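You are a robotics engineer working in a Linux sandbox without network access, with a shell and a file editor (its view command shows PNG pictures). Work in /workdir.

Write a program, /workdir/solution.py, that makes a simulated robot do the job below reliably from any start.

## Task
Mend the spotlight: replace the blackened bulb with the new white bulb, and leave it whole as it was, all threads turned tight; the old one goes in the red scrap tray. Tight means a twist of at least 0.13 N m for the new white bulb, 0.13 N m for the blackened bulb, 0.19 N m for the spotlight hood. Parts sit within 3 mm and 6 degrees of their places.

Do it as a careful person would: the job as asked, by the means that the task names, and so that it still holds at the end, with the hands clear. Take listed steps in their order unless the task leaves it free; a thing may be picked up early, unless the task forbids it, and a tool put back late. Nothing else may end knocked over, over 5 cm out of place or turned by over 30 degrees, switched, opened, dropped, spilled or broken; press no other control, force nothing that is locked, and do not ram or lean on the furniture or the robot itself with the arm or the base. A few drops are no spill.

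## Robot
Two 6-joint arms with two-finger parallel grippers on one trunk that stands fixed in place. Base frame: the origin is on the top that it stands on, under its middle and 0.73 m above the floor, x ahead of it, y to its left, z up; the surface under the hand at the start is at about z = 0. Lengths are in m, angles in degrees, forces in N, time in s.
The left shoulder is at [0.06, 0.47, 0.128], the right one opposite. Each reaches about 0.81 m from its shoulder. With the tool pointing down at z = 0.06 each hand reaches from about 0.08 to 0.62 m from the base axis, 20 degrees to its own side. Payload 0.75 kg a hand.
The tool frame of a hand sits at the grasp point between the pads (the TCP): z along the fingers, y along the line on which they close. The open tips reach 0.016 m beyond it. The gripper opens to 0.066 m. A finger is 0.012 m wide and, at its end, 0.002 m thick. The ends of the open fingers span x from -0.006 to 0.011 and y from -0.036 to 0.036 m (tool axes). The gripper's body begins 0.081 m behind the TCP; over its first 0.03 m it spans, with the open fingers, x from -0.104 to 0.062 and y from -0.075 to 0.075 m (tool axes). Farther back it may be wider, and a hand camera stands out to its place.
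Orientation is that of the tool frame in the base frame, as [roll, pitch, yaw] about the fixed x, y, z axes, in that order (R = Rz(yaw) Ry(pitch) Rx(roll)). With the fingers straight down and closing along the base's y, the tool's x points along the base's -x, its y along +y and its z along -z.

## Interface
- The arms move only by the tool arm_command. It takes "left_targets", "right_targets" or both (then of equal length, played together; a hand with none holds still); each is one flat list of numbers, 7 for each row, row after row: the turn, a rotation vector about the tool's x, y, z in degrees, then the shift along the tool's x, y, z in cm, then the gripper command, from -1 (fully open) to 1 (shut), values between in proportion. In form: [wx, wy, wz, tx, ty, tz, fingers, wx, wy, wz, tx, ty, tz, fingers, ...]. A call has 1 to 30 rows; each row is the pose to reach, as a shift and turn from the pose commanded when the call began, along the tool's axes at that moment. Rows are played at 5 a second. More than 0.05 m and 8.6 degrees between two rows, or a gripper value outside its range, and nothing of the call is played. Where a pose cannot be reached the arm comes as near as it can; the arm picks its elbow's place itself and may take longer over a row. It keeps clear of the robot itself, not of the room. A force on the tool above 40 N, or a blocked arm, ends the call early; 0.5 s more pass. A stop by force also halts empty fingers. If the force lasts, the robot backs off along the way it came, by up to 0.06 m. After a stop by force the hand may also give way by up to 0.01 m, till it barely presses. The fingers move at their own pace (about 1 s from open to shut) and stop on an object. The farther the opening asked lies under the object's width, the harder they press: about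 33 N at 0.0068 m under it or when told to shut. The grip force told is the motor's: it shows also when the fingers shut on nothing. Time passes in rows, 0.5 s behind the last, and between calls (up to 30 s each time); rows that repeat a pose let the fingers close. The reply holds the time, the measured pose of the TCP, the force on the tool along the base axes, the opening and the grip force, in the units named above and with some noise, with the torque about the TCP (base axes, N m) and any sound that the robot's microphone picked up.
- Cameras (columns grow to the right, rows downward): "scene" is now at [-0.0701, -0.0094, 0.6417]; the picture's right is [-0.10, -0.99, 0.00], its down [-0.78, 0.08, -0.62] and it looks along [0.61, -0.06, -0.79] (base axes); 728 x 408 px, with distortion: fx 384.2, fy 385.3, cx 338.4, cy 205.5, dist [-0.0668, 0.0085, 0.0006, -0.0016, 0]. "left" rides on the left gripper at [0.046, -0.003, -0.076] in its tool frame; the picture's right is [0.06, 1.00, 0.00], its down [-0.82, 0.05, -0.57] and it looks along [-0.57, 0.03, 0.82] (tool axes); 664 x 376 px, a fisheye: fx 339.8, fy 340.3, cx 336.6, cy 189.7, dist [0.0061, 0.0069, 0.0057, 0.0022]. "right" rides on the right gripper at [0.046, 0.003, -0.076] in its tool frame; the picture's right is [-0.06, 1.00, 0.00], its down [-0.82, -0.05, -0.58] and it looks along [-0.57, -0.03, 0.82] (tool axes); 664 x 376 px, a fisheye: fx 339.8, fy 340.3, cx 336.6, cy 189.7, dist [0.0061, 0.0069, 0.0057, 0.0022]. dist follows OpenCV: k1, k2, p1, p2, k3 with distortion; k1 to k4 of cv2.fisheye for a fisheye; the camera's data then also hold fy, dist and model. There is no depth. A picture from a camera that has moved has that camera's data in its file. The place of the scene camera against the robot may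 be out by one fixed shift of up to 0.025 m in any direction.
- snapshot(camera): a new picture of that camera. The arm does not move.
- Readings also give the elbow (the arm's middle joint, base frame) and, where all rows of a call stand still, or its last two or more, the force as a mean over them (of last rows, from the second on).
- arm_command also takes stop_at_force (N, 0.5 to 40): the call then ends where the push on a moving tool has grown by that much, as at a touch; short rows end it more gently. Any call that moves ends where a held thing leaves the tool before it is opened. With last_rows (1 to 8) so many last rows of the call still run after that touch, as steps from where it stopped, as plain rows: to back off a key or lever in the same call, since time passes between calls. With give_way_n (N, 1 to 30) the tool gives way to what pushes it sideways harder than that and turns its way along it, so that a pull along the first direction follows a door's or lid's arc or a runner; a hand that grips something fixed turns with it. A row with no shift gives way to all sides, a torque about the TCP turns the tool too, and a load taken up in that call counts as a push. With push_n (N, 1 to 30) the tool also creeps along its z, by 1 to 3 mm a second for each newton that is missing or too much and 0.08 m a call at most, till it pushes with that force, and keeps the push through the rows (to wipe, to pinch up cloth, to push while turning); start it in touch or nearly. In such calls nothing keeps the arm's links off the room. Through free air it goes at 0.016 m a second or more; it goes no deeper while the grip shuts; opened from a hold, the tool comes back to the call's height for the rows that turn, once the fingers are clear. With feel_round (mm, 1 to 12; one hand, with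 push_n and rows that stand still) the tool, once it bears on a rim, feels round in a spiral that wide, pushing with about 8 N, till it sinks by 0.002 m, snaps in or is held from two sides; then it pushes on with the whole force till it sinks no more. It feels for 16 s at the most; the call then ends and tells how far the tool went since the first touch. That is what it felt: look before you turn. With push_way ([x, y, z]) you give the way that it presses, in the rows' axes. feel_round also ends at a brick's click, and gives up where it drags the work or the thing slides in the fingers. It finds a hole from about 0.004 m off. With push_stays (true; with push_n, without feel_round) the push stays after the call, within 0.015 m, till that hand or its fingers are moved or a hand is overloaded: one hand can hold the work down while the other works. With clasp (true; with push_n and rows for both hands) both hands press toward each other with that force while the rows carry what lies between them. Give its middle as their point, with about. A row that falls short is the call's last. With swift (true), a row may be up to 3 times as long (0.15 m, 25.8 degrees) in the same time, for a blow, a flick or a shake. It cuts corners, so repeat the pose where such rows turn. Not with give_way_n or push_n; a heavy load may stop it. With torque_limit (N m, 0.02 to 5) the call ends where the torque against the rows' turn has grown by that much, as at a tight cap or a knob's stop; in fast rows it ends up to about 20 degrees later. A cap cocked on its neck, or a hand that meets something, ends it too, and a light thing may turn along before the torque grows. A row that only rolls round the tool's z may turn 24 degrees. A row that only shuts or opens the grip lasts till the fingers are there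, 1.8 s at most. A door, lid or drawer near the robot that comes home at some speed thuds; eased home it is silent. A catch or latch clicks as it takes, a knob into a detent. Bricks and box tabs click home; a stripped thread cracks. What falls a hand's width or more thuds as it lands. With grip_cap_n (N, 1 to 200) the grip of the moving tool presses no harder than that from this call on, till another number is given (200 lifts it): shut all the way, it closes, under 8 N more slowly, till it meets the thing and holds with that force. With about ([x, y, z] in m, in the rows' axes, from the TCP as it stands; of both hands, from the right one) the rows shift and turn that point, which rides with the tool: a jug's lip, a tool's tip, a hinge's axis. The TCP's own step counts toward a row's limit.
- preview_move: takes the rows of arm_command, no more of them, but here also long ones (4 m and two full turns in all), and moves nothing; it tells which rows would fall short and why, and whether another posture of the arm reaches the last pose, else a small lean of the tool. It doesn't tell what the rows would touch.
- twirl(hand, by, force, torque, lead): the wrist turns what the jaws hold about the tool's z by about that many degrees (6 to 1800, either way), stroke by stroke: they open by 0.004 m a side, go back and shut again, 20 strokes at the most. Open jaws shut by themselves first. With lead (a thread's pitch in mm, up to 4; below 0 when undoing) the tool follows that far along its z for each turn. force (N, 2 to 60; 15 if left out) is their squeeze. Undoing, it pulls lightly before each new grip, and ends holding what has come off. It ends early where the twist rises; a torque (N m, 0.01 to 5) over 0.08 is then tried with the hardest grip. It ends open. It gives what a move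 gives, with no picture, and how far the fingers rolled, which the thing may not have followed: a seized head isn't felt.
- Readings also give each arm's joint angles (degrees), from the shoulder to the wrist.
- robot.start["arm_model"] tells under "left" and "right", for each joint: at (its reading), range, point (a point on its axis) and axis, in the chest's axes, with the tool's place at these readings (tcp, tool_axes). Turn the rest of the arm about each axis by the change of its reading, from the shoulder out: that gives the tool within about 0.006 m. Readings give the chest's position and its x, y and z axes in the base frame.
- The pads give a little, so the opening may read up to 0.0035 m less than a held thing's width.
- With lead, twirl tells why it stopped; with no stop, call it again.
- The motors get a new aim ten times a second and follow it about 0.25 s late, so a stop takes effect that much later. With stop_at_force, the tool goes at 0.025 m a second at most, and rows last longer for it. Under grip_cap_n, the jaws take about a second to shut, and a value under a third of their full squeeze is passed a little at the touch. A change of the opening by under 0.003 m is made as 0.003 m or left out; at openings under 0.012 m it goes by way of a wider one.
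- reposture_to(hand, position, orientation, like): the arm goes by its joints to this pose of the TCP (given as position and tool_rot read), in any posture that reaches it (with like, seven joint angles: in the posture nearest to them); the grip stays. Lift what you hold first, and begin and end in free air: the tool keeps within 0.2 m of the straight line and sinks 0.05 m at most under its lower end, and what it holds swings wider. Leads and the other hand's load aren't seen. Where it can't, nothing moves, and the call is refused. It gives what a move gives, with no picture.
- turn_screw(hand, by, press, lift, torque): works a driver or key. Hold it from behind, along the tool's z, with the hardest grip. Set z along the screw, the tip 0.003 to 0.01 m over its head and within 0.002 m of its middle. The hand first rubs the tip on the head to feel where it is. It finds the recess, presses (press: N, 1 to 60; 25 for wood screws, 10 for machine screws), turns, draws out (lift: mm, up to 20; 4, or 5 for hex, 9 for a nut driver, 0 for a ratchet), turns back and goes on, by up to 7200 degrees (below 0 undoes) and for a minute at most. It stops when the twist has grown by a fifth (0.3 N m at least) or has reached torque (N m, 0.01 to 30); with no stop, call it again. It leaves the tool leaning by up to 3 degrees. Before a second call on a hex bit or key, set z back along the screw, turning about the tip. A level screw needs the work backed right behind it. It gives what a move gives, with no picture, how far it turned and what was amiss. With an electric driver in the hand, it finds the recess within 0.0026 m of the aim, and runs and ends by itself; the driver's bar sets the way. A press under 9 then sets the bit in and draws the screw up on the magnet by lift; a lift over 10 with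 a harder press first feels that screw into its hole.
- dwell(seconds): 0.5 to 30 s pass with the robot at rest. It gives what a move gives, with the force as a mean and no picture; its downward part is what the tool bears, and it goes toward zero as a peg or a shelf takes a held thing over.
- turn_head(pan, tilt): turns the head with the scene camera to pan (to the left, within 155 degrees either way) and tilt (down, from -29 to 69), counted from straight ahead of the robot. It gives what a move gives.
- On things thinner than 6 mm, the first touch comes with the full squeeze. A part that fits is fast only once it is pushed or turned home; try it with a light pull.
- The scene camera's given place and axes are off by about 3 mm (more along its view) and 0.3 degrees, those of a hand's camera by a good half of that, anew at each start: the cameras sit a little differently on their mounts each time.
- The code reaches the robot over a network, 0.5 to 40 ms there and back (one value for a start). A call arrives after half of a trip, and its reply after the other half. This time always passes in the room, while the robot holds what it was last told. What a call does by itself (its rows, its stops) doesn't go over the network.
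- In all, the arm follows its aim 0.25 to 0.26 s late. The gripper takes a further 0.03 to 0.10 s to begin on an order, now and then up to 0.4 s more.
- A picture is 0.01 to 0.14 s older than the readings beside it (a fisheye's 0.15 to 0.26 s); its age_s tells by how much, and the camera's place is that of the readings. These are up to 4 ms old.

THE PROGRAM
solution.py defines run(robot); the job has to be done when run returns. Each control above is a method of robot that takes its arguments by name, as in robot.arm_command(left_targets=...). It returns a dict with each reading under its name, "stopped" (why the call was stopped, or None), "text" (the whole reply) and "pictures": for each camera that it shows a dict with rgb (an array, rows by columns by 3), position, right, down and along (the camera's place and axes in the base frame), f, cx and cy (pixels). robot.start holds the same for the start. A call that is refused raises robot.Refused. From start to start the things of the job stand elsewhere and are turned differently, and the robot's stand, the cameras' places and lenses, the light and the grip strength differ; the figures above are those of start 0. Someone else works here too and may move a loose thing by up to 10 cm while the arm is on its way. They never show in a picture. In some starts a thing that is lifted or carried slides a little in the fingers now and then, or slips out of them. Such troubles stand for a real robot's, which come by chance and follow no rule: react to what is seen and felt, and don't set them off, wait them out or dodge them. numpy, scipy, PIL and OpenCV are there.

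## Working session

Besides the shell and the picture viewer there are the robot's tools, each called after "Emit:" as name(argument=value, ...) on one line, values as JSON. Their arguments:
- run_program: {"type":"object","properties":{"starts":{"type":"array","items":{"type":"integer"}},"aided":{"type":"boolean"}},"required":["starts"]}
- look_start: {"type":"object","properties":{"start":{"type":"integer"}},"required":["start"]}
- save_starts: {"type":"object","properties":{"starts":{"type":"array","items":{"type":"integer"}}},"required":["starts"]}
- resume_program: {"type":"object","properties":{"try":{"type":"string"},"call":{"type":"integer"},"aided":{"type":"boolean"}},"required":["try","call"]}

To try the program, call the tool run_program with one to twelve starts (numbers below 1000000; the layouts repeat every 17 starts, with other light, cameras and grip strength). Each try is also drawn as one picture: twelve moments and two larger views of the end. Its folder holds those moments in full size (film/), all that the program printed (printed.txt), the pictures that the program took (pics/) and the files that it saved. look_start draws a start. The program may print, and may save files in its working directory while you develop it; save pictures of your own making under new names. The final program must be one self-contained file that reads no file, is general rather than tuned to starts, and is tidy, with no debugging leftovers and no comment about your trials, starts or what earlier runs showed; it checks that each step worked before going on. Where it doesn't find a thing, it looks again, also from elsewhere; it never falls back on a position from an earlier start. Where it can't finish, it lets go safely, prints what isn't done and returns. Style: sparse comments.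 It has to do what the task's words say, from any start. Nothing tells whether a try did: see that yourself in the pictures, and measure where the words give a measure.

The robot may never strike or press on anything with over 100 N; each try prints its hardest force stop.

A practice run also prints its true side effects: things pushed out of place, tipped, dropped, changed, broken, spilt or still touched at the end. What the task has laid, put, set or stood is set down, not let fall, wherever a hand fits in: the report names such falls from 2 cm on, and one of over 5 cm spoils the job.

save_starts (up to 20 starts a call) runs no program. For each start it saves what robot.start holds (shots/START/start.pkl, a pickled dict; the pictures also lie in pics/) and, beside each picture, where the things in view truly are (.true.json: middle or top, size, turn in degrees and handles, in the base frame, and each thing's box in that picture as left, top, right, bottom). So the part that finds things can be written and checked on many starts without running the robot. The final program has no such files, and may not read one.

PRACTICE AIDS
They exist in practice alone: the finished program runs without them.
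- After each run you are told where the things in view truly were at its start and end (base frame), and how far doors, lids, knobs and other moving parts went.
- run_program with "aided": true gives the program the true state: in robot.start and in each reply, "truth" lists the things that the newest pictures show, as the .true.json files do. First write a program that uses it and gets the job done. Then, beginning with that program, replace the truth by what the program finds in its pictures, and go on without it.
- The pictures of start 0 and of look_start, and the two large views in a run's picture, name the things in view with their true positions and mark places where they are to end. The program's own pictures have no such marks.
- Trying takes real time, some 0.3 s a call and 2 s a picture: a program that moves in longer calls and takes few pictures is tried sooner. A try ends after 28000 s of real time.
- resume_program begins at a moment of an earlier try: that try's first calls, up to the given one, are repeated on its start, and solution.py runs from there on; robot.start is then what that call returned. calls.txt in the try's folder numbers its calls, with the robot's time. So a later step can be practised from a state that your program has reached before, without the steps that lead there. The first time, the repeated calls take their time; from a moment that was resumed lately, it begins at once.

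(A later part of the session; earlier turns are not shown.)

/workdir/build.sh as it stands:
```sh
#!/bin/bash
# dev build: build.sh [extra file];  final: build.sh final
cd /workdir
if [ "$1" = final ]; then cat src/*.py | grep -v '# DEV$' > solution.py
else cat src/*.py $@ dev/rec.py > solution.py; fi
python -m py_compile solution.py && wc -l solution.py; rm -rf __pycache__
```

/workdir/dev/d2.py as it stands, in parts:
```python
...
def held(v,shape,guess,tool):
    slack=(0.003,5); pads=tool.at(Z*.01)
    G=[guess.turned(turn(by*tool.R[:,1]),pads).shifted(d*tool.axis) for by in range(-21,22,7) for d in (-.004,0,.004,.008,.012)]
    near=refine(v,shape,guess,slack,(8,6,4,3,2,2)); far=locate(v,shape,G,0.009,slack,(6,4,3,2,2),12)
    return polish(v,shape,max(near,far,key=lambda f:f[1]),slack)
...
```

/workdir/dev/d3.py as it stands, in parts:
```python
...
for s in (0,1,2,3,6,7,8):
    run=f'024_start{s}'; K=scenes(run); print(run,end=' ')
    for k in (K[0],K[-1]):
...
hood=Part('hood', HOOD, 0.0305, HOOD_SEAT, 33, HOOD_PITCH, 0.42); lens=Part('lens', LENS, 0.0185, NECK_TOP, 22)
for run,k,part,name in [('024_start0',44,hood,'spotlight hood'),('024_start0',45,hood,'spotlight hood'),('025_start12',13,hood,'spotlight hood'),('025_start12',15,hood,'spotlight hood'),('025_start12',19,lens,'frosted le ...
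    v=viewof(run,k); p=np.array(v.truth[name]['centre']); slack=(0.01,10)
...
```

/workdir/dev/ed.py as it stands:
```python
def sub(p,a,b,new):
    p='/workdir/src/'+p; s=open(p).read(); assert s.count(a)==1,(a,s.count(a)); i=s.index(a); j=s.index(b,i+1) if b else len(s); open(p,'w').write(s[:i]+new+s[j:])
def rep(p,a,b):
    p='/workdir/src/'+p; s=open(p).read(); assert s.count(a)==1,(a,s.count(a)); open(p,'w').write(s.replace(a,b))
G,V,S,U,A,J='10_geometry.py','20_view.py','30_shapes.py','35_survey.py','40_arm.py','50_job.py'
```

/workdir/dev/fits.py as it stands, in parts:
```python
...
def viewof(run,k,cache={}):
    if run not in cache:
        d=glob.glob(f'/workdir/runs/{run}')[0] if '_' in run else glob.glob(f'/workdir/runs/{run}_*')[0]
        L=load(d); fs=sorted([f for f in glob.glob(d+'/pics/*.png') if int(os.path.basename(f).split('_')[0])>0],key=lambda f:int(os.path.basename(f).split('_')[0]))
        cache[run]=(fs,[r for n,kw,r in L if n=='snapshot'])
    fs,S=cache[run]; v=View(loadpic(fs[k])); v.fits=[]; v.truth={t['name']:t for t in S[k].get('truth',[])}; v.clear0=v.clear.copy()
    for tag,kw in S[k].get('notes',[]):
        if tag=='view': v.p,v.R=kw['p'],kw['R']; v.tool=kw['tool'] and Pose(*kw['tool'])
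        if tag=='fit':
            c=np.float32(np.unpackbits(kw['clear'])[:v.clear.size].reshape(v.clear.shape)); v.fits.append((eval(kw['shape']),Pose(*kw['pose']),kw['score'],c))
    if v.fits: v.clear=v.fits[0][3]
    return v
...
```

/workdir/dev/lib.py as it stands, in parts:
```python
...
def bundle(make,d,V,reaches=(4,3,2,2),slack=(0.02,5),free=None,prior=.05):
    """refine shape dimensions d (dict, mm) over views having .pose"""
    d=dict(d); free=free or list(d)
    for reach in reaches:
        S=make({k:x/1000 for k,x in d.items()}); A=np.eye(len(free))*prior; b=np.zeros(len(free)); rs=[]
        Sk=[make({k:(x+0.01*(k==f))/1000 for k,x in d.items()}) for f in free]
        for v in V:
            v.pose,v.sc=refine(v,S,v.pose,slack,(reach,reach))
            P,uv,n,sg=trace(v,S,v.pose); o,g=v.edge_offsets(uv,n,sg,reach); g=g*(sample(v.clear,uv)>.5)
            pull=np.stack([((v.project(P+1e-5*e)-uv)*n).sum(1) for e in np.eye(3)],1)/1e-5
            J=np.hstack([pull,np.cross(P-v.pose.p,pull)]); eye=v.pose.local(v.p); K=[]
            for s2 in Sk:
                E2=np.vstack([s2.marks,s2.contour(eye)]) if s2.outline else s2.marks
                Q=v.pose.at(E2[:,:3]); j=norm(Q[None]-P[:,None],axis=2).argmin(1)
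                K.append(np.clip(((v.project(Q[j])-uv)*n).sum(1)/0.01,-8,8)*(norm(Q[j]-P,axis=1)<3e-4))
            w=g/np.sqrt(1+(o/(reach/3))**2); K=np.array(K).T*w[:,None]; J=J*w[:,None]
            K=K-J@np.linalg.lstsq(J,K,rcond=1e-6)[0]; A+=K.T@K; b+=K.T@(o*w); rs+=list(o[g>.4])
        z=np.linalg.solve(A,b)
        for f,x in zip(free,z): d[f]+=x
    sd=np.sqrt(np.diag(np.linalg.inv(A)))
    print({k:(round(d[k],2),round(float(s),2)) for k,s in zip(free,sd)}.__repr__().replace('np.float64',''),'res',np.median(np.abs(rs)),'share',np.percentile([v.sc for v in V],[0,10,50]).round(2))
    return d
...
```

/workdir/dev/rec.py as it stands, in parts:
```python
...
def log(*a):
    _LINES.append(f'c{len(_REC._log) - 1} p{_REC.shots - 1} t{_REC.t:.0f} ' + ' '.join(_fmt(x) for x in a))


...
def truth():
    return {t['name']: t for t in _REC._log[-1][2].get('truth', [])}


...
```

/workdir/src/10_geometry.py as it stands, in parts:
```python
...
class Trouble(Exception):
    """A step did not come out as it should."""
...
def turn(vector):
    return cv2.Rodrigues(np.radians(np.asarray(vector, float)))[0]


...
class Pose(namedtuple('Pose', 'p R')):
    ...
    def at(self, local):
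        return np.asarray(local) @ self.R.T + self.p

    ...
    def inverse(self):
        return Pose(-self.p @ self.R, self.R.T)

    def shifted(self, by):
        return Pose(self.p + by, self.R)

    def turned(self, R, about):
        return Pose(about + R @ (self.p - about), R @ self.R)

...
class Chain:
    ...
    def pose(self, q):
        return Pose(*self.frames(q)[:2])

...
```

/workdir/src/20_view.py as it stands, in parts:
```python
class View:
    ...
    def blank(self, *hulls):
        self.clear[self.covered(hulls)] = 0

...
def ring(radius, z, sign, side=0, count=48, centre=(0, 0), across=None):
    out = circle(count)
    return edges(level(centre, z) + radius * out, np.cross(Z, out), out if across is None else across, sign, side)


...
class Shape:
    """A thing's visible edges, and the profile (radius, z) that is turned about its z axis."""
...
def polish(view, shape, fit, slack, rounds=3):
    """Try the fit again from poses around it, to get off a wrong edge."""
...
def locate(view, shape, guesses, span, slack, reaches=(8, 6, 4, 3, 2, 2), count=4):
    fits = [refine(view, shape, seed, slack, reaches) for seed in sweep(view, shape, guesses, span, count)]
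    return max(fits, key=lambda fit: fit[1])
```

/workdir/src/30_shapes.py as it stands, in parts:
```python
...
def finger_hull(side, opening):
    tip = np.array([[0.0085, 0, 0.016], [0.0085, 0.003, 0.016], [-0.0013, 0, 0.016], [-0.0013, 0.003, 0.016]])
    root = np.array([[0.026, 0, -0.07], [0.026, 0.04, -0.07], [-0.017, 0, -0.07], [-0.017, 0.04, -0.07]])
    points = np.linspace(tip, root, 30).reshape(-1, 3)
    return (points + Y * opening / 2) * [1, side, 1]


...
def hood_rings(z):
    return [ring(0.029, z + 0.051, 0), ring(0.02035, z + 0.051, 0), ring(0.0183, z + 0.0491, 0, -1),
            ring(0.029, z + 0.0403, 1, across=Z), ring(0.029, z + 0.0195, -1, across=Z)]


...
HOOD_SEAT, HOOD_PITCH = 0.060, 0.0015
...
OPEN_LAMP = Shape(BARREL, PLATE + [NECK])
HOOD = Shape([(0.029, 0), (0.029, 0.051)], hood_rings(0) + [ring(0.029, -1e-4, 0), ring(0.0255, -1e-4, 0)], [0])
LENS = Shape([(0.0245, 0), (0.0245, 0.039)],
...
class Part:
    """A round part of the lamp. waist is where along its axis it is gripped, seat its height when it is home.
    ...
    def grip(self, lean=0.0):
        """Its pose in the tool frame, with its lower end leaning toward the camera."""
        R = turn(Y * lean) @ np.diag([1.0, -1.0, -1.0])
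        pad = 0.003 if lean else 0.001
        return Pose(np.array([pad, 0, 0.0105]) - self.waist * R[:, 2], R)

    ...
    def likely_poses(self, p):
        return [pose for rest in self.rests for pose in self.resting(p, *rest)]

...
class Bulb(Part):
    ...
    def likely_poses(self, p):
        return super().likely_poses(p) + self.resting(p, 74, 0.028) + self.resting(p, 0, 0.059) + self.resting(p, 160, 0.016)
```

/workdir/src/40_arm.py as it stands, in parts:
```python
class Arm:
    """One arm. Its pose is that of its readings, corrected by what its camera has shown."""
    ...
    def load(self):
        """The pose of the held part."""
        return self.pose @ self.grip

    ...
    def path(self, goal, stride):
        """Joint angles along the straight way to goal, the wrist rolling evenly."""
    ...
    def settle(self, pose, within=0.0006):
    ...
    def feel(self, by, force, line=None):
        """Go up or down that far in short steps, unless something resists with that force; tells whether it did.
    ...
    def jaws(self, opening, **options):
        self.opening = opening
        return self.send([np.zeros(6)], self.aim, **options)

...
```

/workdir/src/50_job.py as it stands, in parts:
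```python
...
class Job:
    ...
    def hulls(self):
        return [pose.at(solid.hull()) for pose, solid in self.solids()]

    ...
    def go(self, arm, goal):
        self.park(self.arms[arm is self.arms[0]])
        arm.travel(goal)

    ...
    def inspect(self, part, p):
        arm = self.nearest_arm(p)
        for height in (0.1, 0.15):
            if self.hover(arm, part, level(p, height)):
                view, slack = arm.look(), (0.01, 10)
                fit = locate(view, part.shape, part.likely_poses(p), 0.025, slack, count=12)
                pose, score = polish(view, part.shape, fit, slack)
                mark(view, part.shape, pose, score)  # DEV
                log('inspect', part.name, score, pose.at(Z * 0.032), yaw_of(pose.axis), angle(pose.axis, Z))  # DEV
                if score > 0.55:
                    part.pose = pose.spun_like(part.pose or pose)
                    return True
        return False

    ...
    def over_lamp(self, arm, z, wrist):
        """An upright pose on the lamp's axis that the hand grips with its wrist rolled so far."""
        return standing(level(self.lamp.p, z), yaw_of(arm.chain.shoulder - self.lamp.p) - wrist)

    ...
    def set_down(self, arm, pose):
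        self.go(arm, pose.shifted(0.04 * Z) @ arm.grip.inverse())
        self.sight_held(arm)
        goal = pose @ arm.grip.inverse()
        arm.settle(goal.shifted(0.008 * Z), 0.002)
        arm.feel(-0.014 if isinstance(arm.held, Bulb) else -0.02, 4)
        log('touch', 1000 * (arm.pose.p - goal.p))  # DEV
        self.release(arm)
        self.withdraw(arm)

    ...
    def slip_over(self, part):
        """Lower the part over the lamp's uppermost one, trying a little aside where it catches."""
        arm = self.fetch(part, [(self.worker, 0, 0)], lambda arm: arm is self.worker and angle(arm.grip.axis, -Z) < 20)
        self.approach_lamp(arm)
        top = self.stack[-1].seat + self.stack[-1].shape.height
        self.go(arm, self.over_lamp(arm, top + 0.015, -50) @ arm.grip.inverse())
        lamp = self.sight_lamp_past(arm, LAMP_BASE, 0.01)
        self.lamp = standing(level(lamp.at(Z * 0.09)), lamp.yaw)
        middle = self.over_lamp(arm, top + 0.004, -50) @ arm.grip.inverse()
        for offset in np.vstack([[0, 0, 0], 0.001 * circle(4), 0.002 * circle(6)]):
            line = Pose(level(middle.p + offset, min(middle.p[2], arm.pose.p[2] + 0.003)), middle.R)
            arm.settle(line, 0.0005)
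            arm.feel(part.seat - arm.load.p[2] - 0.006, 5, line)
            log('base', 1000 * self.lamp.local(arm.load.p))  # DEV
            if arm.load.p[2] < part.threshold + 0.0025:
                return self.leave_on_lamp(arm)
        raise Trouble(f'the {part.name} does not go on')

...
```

View /workdir/pics/a.png

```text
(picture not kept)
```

```bash
cd /workdir/dev && cat > d4.py <<'E'
from fits import *
hood=Part('hood', HOOD, 0.0305, HOOD_SEAT, 33, HOOD_PITCH, 0.42); Vs=[]
for run,k in [('024_start0',44),('024_start0',45),('024_start0',47),('025_start12',13),('025_start12',14),('025_start12',15)]:
    v=viewof(run,k); v.blank(*(v.tool.at(finger_hull(s,.066)) for s in (1,-1))); p=np.array(v.truth['spotlight hood']['centre']); slack=(0.01,10)
    v.pose,sc=polish(v,HOOD,locate(v,HOOD,hood.likely_poses(p),0.025,slack,count=12),slack); Vs.append(v)
for s in (1,2,3,6):
    run=f'024_start{s}'
    for k in range(sum(x[0]=='snapshot' for x in load(run))):
        v=viewof(run,k)
        if v.fits and v.fits[0][0] is HOOD: v.pose=v.fits[0][1]; Vs.append(v)
def make(d):
    return Shape([(d['r'],0),(d['r'],.051)],[ring(d['rt'],.051,0),ring(d['ri'],.051,0),ring(d['rl'],d['zl'],0,-1),ring(d['rb'],d['z1'],1,across=Z),ring(d['rb'],d['z0'],-1,across=Z),ring(d['r'],d['zb'],0),ring(d['rn'],d['zb'],0)],[0])
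d=bundle(make,dict(r=28.6,rt=28.9,ri=20.35,rl=18.3,zl=49.1,rb=29,z1=40.3,z0=19.5,zb=-.3,rn=25.5),Vs); print([round(v.sc,2) for v in Vs].__repr__().replace('np.float64',''))
E
python d4.py; grep -h touch ../runs/024*/log.txt | sed 's/.*touch//' | tr -d '\n'
```

```text
{'r': ((28.57), 1.47), 'rt': ((28.64), 1.47), 'ri': ((20.16), 1.04), 'rl': ((18.13), 0.93), 'zl': ((49.04), 0.12), 'rb': ((28.74), 1.48), 'z1': ((39.9), 0.57), 'z0': ((19.99), 1.6), 'zb': ((0.15), 2.61), 'rn': ((25.89), 1.33)} res 0.25 share [0.57 0.64 0.67]
[(0.68), (0.69), (0.67), (0.66), (0.64), (0.68), (0.67), (0.72), (0.7), (0.67), (0.64), (0.67), (0.72), (0.68), (0.66), (0.62), (0.64), (0.7), (0.68), (0.67), (0.65), (0.65), (0.72), (0.57), (0.64), (0.65)]
 [ 1.  -0.5  0.8] [0.225 0.248 0.102] [-0.9  2.  -2.3] [ 0.9  0.1 -7.2] [0.7 1.3 1.9] [-0.2 -1.4  0.9] [-0.194 -0.699  0.131] [-0.059 -0.505 -0.17 ] [-0.1  1.2 -4. ] [-2.5  0.9  0.9] [1.  0.  4.4] [ 0.7 -0.3 -3. ] [-0.8  1.5  0.3] [ 1.5 -1.6  0.3] [ 0.789  0.063 -0.403] [ 0.8 -0.   3.3] [-0.9  0.5 -3.4] [ 0.1 -2.  -0.9] [-0.6  1.2  2.4] [-0.7  1.6 -1.8] [-1.6  1.6 -3.5]
```

```bash
cd /workdir && python - <<'E'
import sys; sys.path.insert(0,'dev')
from ed import *
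rep(S,'[ring(0.029, -1e-4, 0), ring(0.0255, -1e-4, 0)]','[ring(0.0289, -0.0005, 0), ring(0.0262, -0.0005, 0)]')
rep(S,'ring(0.029, z + 0.0403, 1, across=Z), ring(0.029, z + 0.0195, -1, across=Z)','ring(0.0291, z + 0.04, 1, across=Z), ring(0.0291, z + 0.0196, -1, across=Z)')
rep(J,'''                if score > 0.55:
''','''                if score > 0.5 and -0.016 < pose.at(part.shape.hulls())[..., 2].min() < 0.022:
''')
rep(J,'''        arm.settle(goal.shifted(0.008 * Z), 0.002)
        arm.feel(-0.014 if isinstance(arm.held, Bulb) else -0.02, 4)''','''        arm.settle(goal.shifted(0.012 * Z), 0.003)
        arm.feel(-0.019 if isinstance(arm.held, Bulb) else -0.026, 4)''')
rep(J,'''        self.go(arm, self.over_lamp(arm, top + 0.015, -50) @ arm.grip.inverse())''','''        self.go(arm, self.over_lamp(arm, top + 0.015, 0) @ arm.grip.inverse())''')
rep(J,'self.over_lamp(arm, top + 0.004, -50)','self.over_lamp(arm, top + 0.004, 0)')
E
cat > dev/inject.py <<'E'

# dev: drop the held part on the n-th high move of a chosen part
_move = Arm.move
_PLAN = {}
def _dropping_move(self, pose, *a, **k):
    if not _PLAN:
        rng = np.random.default_rng(int(abs(self.robot.start['left_position'][0]) * 1e4) + SEED)
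        _PLAN.update({name: int(rng.integers(1, n)) for name, n in VICTIMS}); _PLAN['rng'] = rng
    if self.held and self.held.name in _PLAN and self.pose.p[2] > 0.08 and pose.p[2] > 0.15:
        _PLAN[self.held.name] -= 1
        if _PLAN[self.held.name] == 0:
            rng = _PLAN['rng']; f = rng.uniform(0.3, 1)
            _move(self, Pose(self.pose.p + f * (pose.p - self.pose.p), self.pose.R), *a, **k)
            _move(self, self.pose.turned(turn(rng.uniform(-12, 12) * self.pose.R[:, 1]), self.pose.p))
            log('INJECT drop', self.held.name, self.pose.p)
            self.jaws(0.066); self.robot.dwell(seconds=1); self.jaws(0)
            raise Trouble('drop')
    return _move(self, pose, *a, **k)
Arm.move = _dropping_move
E
printf "\nSEED = 0\nVICTIMS = [('hood', 7), ('old bulb', 3)]\n" > dev/v.py; sed -i "s/old bulb/blackened bulb/" dev/v.py; ./build.sh dev/v.py dev/inject.py
```

```text
1539 solution.py
```

Emit:
run_program(starts=[9,11,12,13,14,15], aided=true)

```text
start 9: the program ran to its end; ended at 823 s after 638 calls; force stops 0; side effects: none; picture: runs/026_start9/film.png
truly, at the start (base frame, m): swivel spotlight middle [0.262, 0.09, 0.034], turned -89.0 degrees; frosted lens middle [0.217, 0.089, 0.099], turned -89.0 degrees; new white bulb middle [0.082, -0.048, 0.015], turned 164.0 degrees; spotlight hood middle [0.217, 0.089, 0.086], turned -89.0 degrees; dud tray top [0.162, 0.277, 0.004], turned -113.0 degrees; leaflet middle [0.496, 0.076, 0.133], turned -91.0 degrees; bulb board middle [0.163, -0.084, 0.015], turned -103.0 degrees; red scrap tray middle [0.162, 0.277, 0.015], turned -113.0 degrees
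truly, at the end (base frame, m): swivel spotlight middle [0.261, 0.092, 0.034], turned -90.0 degrees; frosted lens middle [0.216, 0.091, 0.099], turned -90.0 degrees; spotlight hood middle [0.216, 0.092, 0.086], turned -146.0 degrees; blackened bulb middle [0.163, 0.273, 0.019], turned 155.0 degrees; dud tray top [0.163, 0.28, 0.004], turned -112.0 degrees; red scrap tray middle [0.163, 0.28, 0.015], turned -112.0 degrees; yellow napkin middle [0.187, 0.692, 0.023], its own corners [[0.174, 0.702, 0.007], [0.223, 0.627, 0.005], [0.192, 0.656, 0.046], [0.2, 0.744, 0.005]], 15% lying open; white linen tub middle [0.2, 0.695, 0.015], turned -90.0 degrees
Trying to take off the hood: drop
Trying to put the blackened bulb in the tray: drop
Trying to screw the new bulb in: the right arm does not reach [0.218 0.08  0.096]

start 11: the program ran to its end; ended at 392 s after 277 calls; force stops 0; side effects: blown bulb was dropped, not set down; picture: runs/026_start11/film.png
truly, at the start (base frame, m): swivel spotlight middle [0.201, 0.021, 0.034], turned -69.0 degrees; frosted lens middle [0.159, 0.005, 0.099], turned -69.0 degrees; new white bulb middle [0.278, -0.204, 0.023], turned -124.0 degrees; spotlight hood middle [0.159, 0.005, 0.086], turned -69.0 degrees; dud tray top [0.286, 0.254, 0.004], turned -81.0 degrees; red scrap tray middle [0.286, 0.254, 0.015], turned -81.0 degrees; leaflet middle [0.547, -0.1, 0.133], turned -106.0 degrees; bulb board middle [0.243, -0.189, 0.015], turned -56.0 degrees
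truly, at the end (base frame, m): swivel spotlight middle [0.2, 0.022, 0.034], turned -70.0 degrees; reflector collar middle [0.374, 0.104, 0.014], turned -50.0 degrees; frosted lens middle [0.375, 0.104, 0.031], turned -49.0 degrees; new white bulb middle [0.278, -0.204, 0.023], turned -124.0 degrees; spotlight hood middle [0.092, 0.164, 0.026], turned -141.0 degrees; blackened bulb middle [0.174, 0.184, 0.032], turned 154.0 degrees; dud tray top [0.286, 0.254, 0.004], turned -81.0 degrees; yellow napkin middle [0.287, 0.642, 0.023], its own corners [[0.274, 0.652, 0.007], [0.323, 0.577, 0.005], [0.292, 0.606, 0.046], [0.3, 0.694, 0.005]], 15% lying open; white linen tub middle [0.3, 0.645, 0.015], turned -90.0 degrees; red scrap tray middle [0.286, 0.254, 0.015], turned -81.0 degrees; bulb board middle [0.243, -0.189, 0.015], turned -56.0 degrees
Trying to take off the hood: drop
Trying to put the blackened bulb in the tray: drop
Trying to put the blackened bulb in the tray: the blackened bulb cannot be taken
Trying to put the blackened bulb in the tray: the blackened bulb cannot be taken
Trying to put the blackened bulb in the tray: the blackened bulb cannot be taken
Trying to put the blackened bulb in the tray: the blackened bulb cannot be taken
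Trying to put the blackened bulb in the tray: the blackened bulb cannot be taken
Not done: put the blackened bulb in the tray, screw the new bulb in, put the lens back, screw the hood on, clear the hands

start 12: the program ran to its end; ended at 673 s after 539 calls; force stops 0; side effects: none; picture: runs/026_start12/film.png
truly, at the start (base frame, m): swivel spotlight middle [0.179, -0.137, 0.034], turned -65.0 degrees; frosted lens middle [0.138, -0.156, 0.099], turned -65.0 degrees; new white bulb middle [0.211, -0.383, 0.019], turned -115.0 degrees; spotlight hood middle [0.138, -0.156, 0.086], turned -65.0 degrees; dud tray top [0.246, 0.094, 0.004], turned -94.0 degrees; yellow napkin middle [0.287, 0.492, 0.023], its own corners [[0.274, 0.502, 0.007], [0.323, 0.427, 0.005], [0.292, 0.456, 0.046], [0.3, 0.544, 0.005]], 15% lying open; white linen tub middle [0.3, 0.495, 0.015], turned -90.0 degrees; bulb board middle [0.254, -0.318, 0.015], turned -87.0 degrees; red scrap tray middle [0.246, 0.094, 0.015], turned -94.0 degrees
truly, at the end (base frame, m): swivel spotlight middle [0.178, -0.139, 0.034], turned -64.0 degrees; frosted lens middle [0.138, -0.159, 0.099], turned -67.0 degrees; new white bulb middle [0.138, -0.159, 0.058], turned -121.0 degrees; spotlight hood middle [0.138, -0.159, 0.086], turned -78.0 degrees; blackened bulb middle [0.255, 0.109, 0.019], turned -173.0 degrees; dud tray top [0.246, 0.094, 0.004], turned -94.0 degrees; yellow napkin middle [0.287, 0.492, 0.023], its own corners [[0.274, 0.502, 0.007], [0.323, 0.427, 0.005], [0.292, 0.456, 0.046], [0.3, 0.544, 0.005]], 15% lying open; white linen tub middle [0.3, 0.495, 0.015], turned -90.0 degrees; bulb board middle [0.254, -0.318, 0.015], turned -87.0 degrees
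Trying to put the blackened bulb in the tray: drop
Trying to screw the hood on: drop

start 13: the program ran to its end; ended at 44 s after 28 calls; force stops 0; side effects: none; picture: runs/026_start13/film.png
truly, at the start (base frame, m): swivel spotlight middle [0.349, 0.013, 0.034], turned -91.0 degrees; frosted lens middle [0.304, 0.013, 0.099], turned -91.0 degrees; new white bulb middle [0.195, -0.236, 0.015], turned -120.0 degrees; spotlight hood middle [0.304, 0.013, 0.086], turned -91.0 degrees; dud tray top [0.296, 0.212, 0.004], turned -63.0 degrees; bulb board middle [0.225, -0.156, 0.015], turned -112.0 degrees; red scrap tray middle [0.296, 0.212, 0.015], turned -63.0 degrees; leaflet middle [0.581, 0.007, 0.133], turned -94.0 degrees
truly, at the end (base frame, m): swivel spotlight middle [0.349, 0.013, 0.034], turned -91.0 degrees; frosted lens middle [0.304, 0.013, 0.099], turned -91.0 degrees; new white bulb middle [0.195, -0.236, 0.015], turned -120.0 degrees; spotlight hood middle [0.304, 0.013, 0.086], turned -91.0 degrees; dud tray top [0.296, 0.212, 0.004], turned -63.0 degrees; bulb board middle [0.225, -0.156, 0.015], turned -112.0 degrees; yellow napkin middle [0.287, 0.642, 0.023], its own corners [[0.274, 0.652, 0.007], [0.323, 0.577, 0.005], [0.292, 0.606, 0.046], [0.3, 0.694, 0.005]], 15% lying open; white linen tub middle [0.3, 0.645, 0.015], turned -90.0 degrees; red scrap tray middle [0.296, 0.212, 0.015], turned -63.0 degrees
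CRASH ValueError('cannot reshape array of size 0 into shape (0,2)') run:1425 attempt:1407 get_bearings:1244 find:996 inspect:978 locate:379 refine:329 sample:231

start 14: the program ran to its end; ended at 469 s after 332 calls; force stops 0; side effects: none; picture: runs/026_start14/film.png
truly, at the start (base frame, m): swivel spotlight middle [0.315, -0.026, 0.034], turned -69.0 degrees; frosted lens middle [0.273, -0.043, 0.099], turned -69.0 degrees; new white bulb middle [0.262, -0.157, 0.015], turned -65.0 degrees; spotlight hood middle [0.273, -0.043, 0.086], turned -69.0 degrees; dud tray top [0.235, 0.195, 0.004], turned -88.0 degrees; bulb board middle [0.229, -0.25, 0.015], turned -125.0 degrees; red scrap tray middle [0.235, 0.195, 0.015], turned -88.0 degrees; leaflet middle [0.605, -0.061, 0.133], turned -89.0 degrees
truly, at the end (base frame, m): swivel spotlight middle [0.299, -0.042, 0.034], turned -61.0 degrees; reflector collar middle [0.371, -0.252, 0.014], turned -121.0 degrees; frosted lens middle [0.371, -0.252, 0.031], turned -121.0 degrees; new white bulb middle [0.27, -0.181, 0.015], turned -27.0 degrees; spotlight hood middle [0.136, -0.118, 0.026], turned -73.0 degrees; blackened bulb middle [0.238, 0.209, 0.019], turned -164.0 degrees; dud tray top [0.236, 0.196, 0.004], turned -88.0 degrees; yellow napkin middle [0.287, 0.592, 0.023], its own corners [[0.274, 0.602, 0.007], [0.323, 0.527, 0.005], [0.292, 0.556, 0.046], [0.3, 0.644, 0.005]], 15% lying open; white linen tub middle [0.3, 0.595, 0.015], turned -90.0 degrees; bulb board middle [0.229, -0.25, 0.015], turned -125.0 degrees; red scrap tray middle [0.236, 0.196, 0.015], turned -88.0 degrees
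Trying to put the blackened bulb in the tray: drop
Trying to put the blackened bulb in the tray: the blackened bulb does not sit right in the fingers
Trying to screw the new bulb in: the new bulb is not where it was
Trying to screw the new bulb in: the new bulb cannot be taken
Trying to screw the new bulb in: the new bulb cannot be taken
Trying to screw the new bulb in: the new bulb cannot be taken
Trying to screw the new bulb in: the new bulb cannot be taken
Trying to screw the new bulb in: the new bulb cannot be taken
Not done: screw the new bulb in, put the lens back, screw the hood on, clear the hands

start 15: the program ran to its end; ended at 694 s after 430 calls; force stops 0; side effects: none; picture: runs/026_start15/film.png
truly, at the start (base frame, m): swivel spotlight middle [0.223, -0.041, 0.034], turned -74.0 degrees; frosted lens middle [0.18, -0.053, 0.099], turned -74.0 degrees; new white bulb middle [0.234, -0.264, 0.019], turned -101.0 degrees; spotlight hood middle [0.18, -0.053, 0.086], turned -74.0 degrees; dud tray top [0.233, 0.189, 0.004], turned -109.0 degrees; bulb board middle [0.282, -0.244, 0.015], turned -86.0 degrees; leaflet middle [0.579, 0.003, 0.133], turned -94.0 degrees; red scrap tray middle [0.233, 0.189, 0.015], turned -109.0 degrees
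truly, at the end (base frame, m): swivel spotlight middle [0.206, -0.067, 0.034], turned -60.0 degrees; reflector collar middle [0.125, -0.246, 0.014], turned -86.0 degrees; frosted lens middle [0.124, -0.246, 0.031], turned -86.0 degrees; new white bulb middle [0.26, -0.382, 0.015], turned -140.0 degrees; spotlight hood middle [0.053, -0.161, 0.026], turned 31.0 degrees; blackened bulb middle [0.219, 0.204, 0.019], turned -117.0 degrees; dud tray top [0.233, 0.189, 0.004], turned -109.0 degrees; yellow napkin middle [0.287, 0.592, 0.023], its own corners [[0.274, 0.602, 0.007], [0.323, 0.527, 0.005], [0.292, 0.556, 0.046], [0.3, 0.644, 0.005]], 15% lying open; white linen tub middle [0.3, 0.595, 0.015], turned -90.0 degrees; bulb board middle [0.282, -0.244, 0.015], turned -86.0 degrees; red scrap tray middle [0.233, 0.189, 0.015], turned -109.0 degrees
Trying to put the blackened bulb in the tray: drop
Trying to put the blackened bulb in the tray: the blackened bulb does not sit right in the fingers
Trying to put the blackened bulb in the tray: the blackened bulb does not sit right in the fingers
Trying to screw the new bulb in: the right arm does not reach [ 0.186 -0.096  0.155]
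Trying to screw the new bulb in: the right arm does not reach [ 0.187 -0.097  0.155]
Trying to screw the new bulb in: the right arm does not reach [ 0.187 -0.096  0.155]
Trying to screw the new bulb in: the right arm does not reach [ 0.187 -0.097  0.155]
Trying to screw the new bulb in: the right arm does not reach [ 0.187 -0.096  0.155]
Trying to screw the new bulb in: the right arm does not reach [ 0.187 -0.097  0.155]
Not done: screw the new bulb in, put the lens back, screw the hood on, clear the hands
```

```bash
cd /workdir; f() { grep -v "settle\|trim\|  feel\|  roll\|best_of\| tray \[" runs/026_start$1/log.txt | sed -n '/INJECT drop black/,$p' | head -$2 | cut -c1-190; }; echo 11; f 11 12; echo 14; f 14 42
```

```text
11
c230 p26 t323 INJECT drop blackened bulb [0.225 0.144 0.176]
c233 p26 t328 TROUBLE put the blackened bulb in the tray drop scrap:1267 go:933 travel:796 _dropping_move:1449
c240 p27 t338 survey [0.144 0.004 0.   ] 19.76 [0.274 0.257 0.   ] [ 0.227 -0.195  0.   ]
c245 p28 t346 on lamp blackened bulb 0.6992 0.7897
c245 p28 t346 candidate 0.7695 [0.071 0.159 0.059]
c245 p28 t346 candidate 0.6237 [0.151 0.177 0.016]
c245 p28 t346 candidate 0.5502 [0.384 0.106 0.017]
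c245 p28 t346 candidate 0.3326 [0.042 0.161 0.02 ]
c251 p29 t354 inspect blackened bulb 0.7185 [0.086 0.16  0.025] 128.5 13
c251 p29 t354 pick blackened bulb left 45 [-inf -inf -inf]
c251 p29 t354 pick blackened bulb left 0 [-inf -inf -inf -inf -inf -inf -inf -inf -inf -inf -inf -inf -inf -inf -inf -inf -inf -inf -inf -inf -inf -inf -inf -inf -inf -inf -inf -inf -inf -in
c251 p29 t354 TROUBLE put the blackened bulb in the tray the blackened bulb cannot be taken scrap:1265 fetch:1229
14
c178 p22 t238 INJECT drop blackened bulb [ 0.27  -0.039  0.157]
c181 p22 t242 TROUBLE put the blackened bulb in the tray drop scrap:1265 fetch:1220 take_off:1137 lift:1120 rise:785 _dropping_move:1449
c191 p23 t260 survey [ 0.27  -0.037  0.   ] 20.64 [0.232 0.205 0.   ] [ 0.224 -0.246  0.   ]
c195 p24 t267 on lamp blackened bulb 0.8212 0.6044
c200 p25 t275 lamp+ blackened bulb 0.7952 8.25 [268.  -35.8  88.9] 20.91 0.0523
c204 p26 t279 lamp+ blackened bulb 0.7712 8.25 [268.3 -35.9  88.7] 20.98 0.3942
c207 p26 t282 shut blackened bulb 0.0375 [-1.6 -2.9 -0.7] [ 0.3 -0.1  1.1]
c209 p26 t287 REPLY stopped in row 7 (right hand): the held thing left the tool; the commanded pose is now the measured one []
c212 p26 t291 tray plan right [1.812 2.688 2.546 -inf]
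c212 p26 t291 tray plan right [1.812 2.688 2.546 -inf]
c215 p27 t302 tray outside 0
c219 p28 t306 held blackened bulb 0.27 [-15.1   4.    8.1] 14.39
c219 p28 t306 TROUBLE put the blackened bulb in the tray the blackened bulb does not sit right in the fingers scrap:1270 set_down:1154 sight_held:1068
c229 p29 t321 survey [ 0.258 -0.06   0.   ] 29.49 [0.232 0.205 0.   ] [ 0.224 -0.246  0.   ]
c233 p30 t328 on lamp blackened bulb 0.8047 0.6213
c238 p31 t336 lamp+ blackened bulb 0.8204 7.5 [255.4 -56.2  89.5] 28.45 0.1561
c242 p32 t340 lamp+ blackened bulb 0.7838 8.25 [255.6 -56.1  89.1] 28.52 0.2509
c251 p32 t347 shut blackened bulb 0.0373 [ 0.6  0.9 -0.9] [ 0.1 -0.2  1. ]
c259 p32 t359 tray plan right [1.812 2.688 2.546 -inf]
c259 p32 t359 tray plan right [1.812 2.688 2.546 -inf]
c263 p33 t374 tray outside 0
c267 p34 t377 held blackened bulb 0.8556 [-0.1  0.1  1.4] 0.8813
c279 p34 t387 touch [-1.   2.1 -3.8]
c287 p35 t400 survey [ 0.258 -0.06   0.   ] 29.47 [0.232 0.206 0.   ] [ 0.224 -0.246  0.   ]
c287 p35 t400 tray filled 249
c287 p35 t400 pick new bulb right 54 [-inf -inf -inf -inf -inf -inf -inf -inf 1.042 1.559]
c291 p36 t408 sight new bulb 0.1228 [ 224.4 -168.4    5.2] [-9.5 -3.7 -0.3] 72.13
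c291 p36 t408 TROUBLE screw the new bulb in the new bulb is not where it was mount:1342 stand_bulb:1282 fetch:1223 pick_up:1191 grasp:1102 close_in:1081 sight_loose:1037
c299 p37 t418 survey [ 0.258 -0.06   0.   ] 29.48 [0.232 0.206 0.   ] [ 0.224 -0.246  0.   ]
c299 p37 t418 candidate 0.742 [ 0.143 -0.12   0.016]
c299 p37 t418 candidate 0.5991 [ 0.286 -0.18   0.019]
c299 p37 t418 candidate 0.5673 [ 0.374 -0.255  0.016]
c299 p37 t418 candidate 0.3343 [ 0.092 -0.111  0.016]
c303 p38 t428 inspect new bulb 0.4894 [ 0.136 -0.107  0.042] 51.24 154.3
c308 p39 t433 inspect new bulb 0.6125 [ 0.133 -0.112  0.045] 87 152.9
c308 p39 t433 pick new bulb left 30 [-inf -inf -inf -inf -inf -inf -inf -inf -inf -inf]
c308 p39 t433 pick new bulb left 0 [-inf -inf -inf -inf -inf -inf -inf -inf -inf -inf -inf -inf -inf -inf -inf -inf -inf -inf -inf -inf -inf -inf -inf -inf -inf -inf -inf -inf -inf -inf -inf
c308 p39 t433 TROUBLE screw the new bulb in the new bulb cannot be taken mount:1342 stand_bulb:1282 fetch:1229
c315 p40 t444 survey [ 0.258 -0.06   0.   ] 29.52 [0.232 0.206 0.   ] [ 0.224 -0.246  0.   ]
c315 p40 t444 pick new bulb left 30 [-inf -inf -inf -inf -inf -inf -inf -inf -inf -inf]
c315 p40 t444 pick new bulb left 0 [-inf -inf -inf -inf -inf -inf -inf -inf -inf -inf -inf -inf -inf -inf -inf -inf -inf -inf -inf -inf -inf -inf -inf -inf -inf -inf -inf -inf -inf -inf -inf
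c315 p40 t444 TROUBLE screw the new bulb in the new bulb cannot be taken mount:1342 stand_bulb:1282 fetch:1229
```

```bash
cd /workdir && sed -n '/^c207 /,/^c215 /p' runs/026_start14/log.txt | cut -c1-170;  f() { grep -v "settle\|trim\|best_of\| tray \[" runs/026_start$1/log.txt | sed -n '/INJECT drop black/,$p' | head -$2 | cut -c1-170; }; echo 15; f 15 16; grep "pick new\|spot\|held new" runs/026_start15/log.txt | cut -c1-150 | head -12; cd dev; python - <<'E'
from fits import *
L=load('/workdir/runs/026_start14'); s='right'
for i in range(207,216):
    n,kw,x=L[i]; print(i,n,x.get('t'),x.get(s+'_position'),x.get(s+'_gripper_width'),x.get(s+'_grip_force'),x.get(s+'_wrist_force'))
E
```

```text
c207 p26 t282 shut blackened bulb 0.0375 [-1.6 -2.9 -0.7] [ 0.3 -0.1  1.1]
c208 p26 t284   roll -60 86.54 -0.456 [0.8 0.6 0. ] 0.0373 [273.2 -38.8  95.9]
c209 p26 t287 REPLY stopped in row 7 (right hand): the held thing left the tool; the commanded pose is now the measured one []
c209 p26 t287   roll -241.5 -27.84 -0.008085 [ 0.5  1.6 -1.1] 0 [266.6 -29.2  98.2]
c210 p26 t288   feel [-0. -0.] 10.12 [ 0.   0.6 -1.4]
c212 p26 t291 tray plan right [1.812 2.688 2.546 -inf]
c212 p26 t291 tray plan right [1.812 2.688 2.546 -inf]
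c215 p27 t302 tray outside 0
15
c186 p22 t251 INJECT drop blackened bulb [ 0.201 -0.06   0.163]
c189 p22 t256 TROUBLE put the blackened bulb in the tray drop scrap:1265 fetch:1220 take_off:1137 lift:1120 rise:785 _dropping_move:1449
c198 p23 t274 survey [ 0.198 -0.059  0.   ] 16.41 [0.252 0.186 0.   ] [ 0.3   -0.252 -0.   ]
c202 p24 t281 on lamp blackened bulb 0.8261 0.6024
c207 p25 t289 lamp+ blackened bulb 0.8255 8.25 [201.2 -59.   90.3] 16.39 0.2555
c211 p26 t293 lamp+ blackened bulb 0.811 7.5 [201.5 -58.7  90.9] 16.46 0.2832
c213 p26 t296 shut blackened bulb 0.0374 [-0.5 -0.5  0.6] [ 1.   0.1 -1.9]
c214 p26 t298   roll -60 98.53 -0.6603 [1.9 1.  0.1] 0.0377 [207.5 -62.   93.5]
c215 p26 t301 REPLY stopped in row 5 (right hand): the held thing left the tool; the commanded pose is now the measured one []
c215 p26 t301   roll -253.5 7.085 -0.04303 [ 0.4  2.8 -0.1] 0 [204.4 -55.5  95.2]
c216 p26 t302   feel [-0. -0.] 5.862 [ 0.8  0.6 -2.6]
c217 p26 t302   feel [-0. -0.] 10.95 [ 0.   0.1 -1.3]
c219 p26 t305 tray plan right [2.115 2.676 1.962 -inf]
c219 p26 t305 tray plan right [2.115 2.676 1.962 -inf]
c222 p27 t317 tray outside 0
c226 p28 t320 held blackened bulb 0.3412 [-23.4   3.2   2.6] 18.76
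c78 p11 t116 spot 0 [ 0.07 -0.16  0.  ] 5.967
c116 p15 t159 spot 0 [ 0.135 -0.25   0.   ] 5.926
c325 p41 t482 pick new bulb right 48 [-inf -inf -inf -inf -inf -inf -inf 1.968 2.303 2.104]
c340 p44 t504 held new bulb 0.7827 [0.555 0.225 0.396] 0.3803
c353 p46 t534 held new bulb 0.7815 [-0.051 -0.185  0.028] 0.1744
c366 p48 t563 held new bulb 0.7812 [-0.068 -0.069  0.109] 0.09427
c379 p50 t593 held new bulb 0.7852 [ 0.064 -0.042 -0.12 ] 0.1028
c392 p52 t622 held new bulb 0.781 [-0.023 -0.039  0.02 ] 0.0419
c405 p54 t652 held new bulb 0.7929 [-0.015  0.029  0.025] 0.03741
c409 p54 t663 spot 74 [ 0.28  -0.395  0.   ] 4.328
c414 p55 t676 held new bulb 0.5914 [ 0.332  0.012 -0.518] 0.2972
207 arm_command 281.8 [0.2725, -0.0414, 0.0965] 0.0375 27.3 [-1.6, -2.9, -0.7]
208 arm_command 284.5 [0.2771, -0.043, 0.0969] 0.0373 26.8 [0.8, 0.6, 0.0]
209 arm_command 287.1 [0.2706, -0.0333, 0.0993] 0.0 20.4 [0.5, 1.6, -1.1]
210 arm_command 287.9 [0.2726, -0.0318, 0.1094] 0.0 20.9 [0.0, 0.6, -1.4]
211 arm_command 290.0 [0.2743, -0.0308, 0.1542] 0.0 20.7 [0.6, 1.0, -2.2]
212 arm_command 290.7 [0.2737, -0.0315, 0.1711] 0.0 20.5 [-0.8, 0.8, -1.3]
213 arm_command 301.0 [0.2283, 0.1853, 0.1719] 0.0 20.8 [-1.5, -5.0, 0.0]
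214 dwell 302.1 [0.2285, 0.1862, 0.1724] 0.0 20.8 [-1.4, -5.1, -1.3]
215 snapshot None None None None None
```

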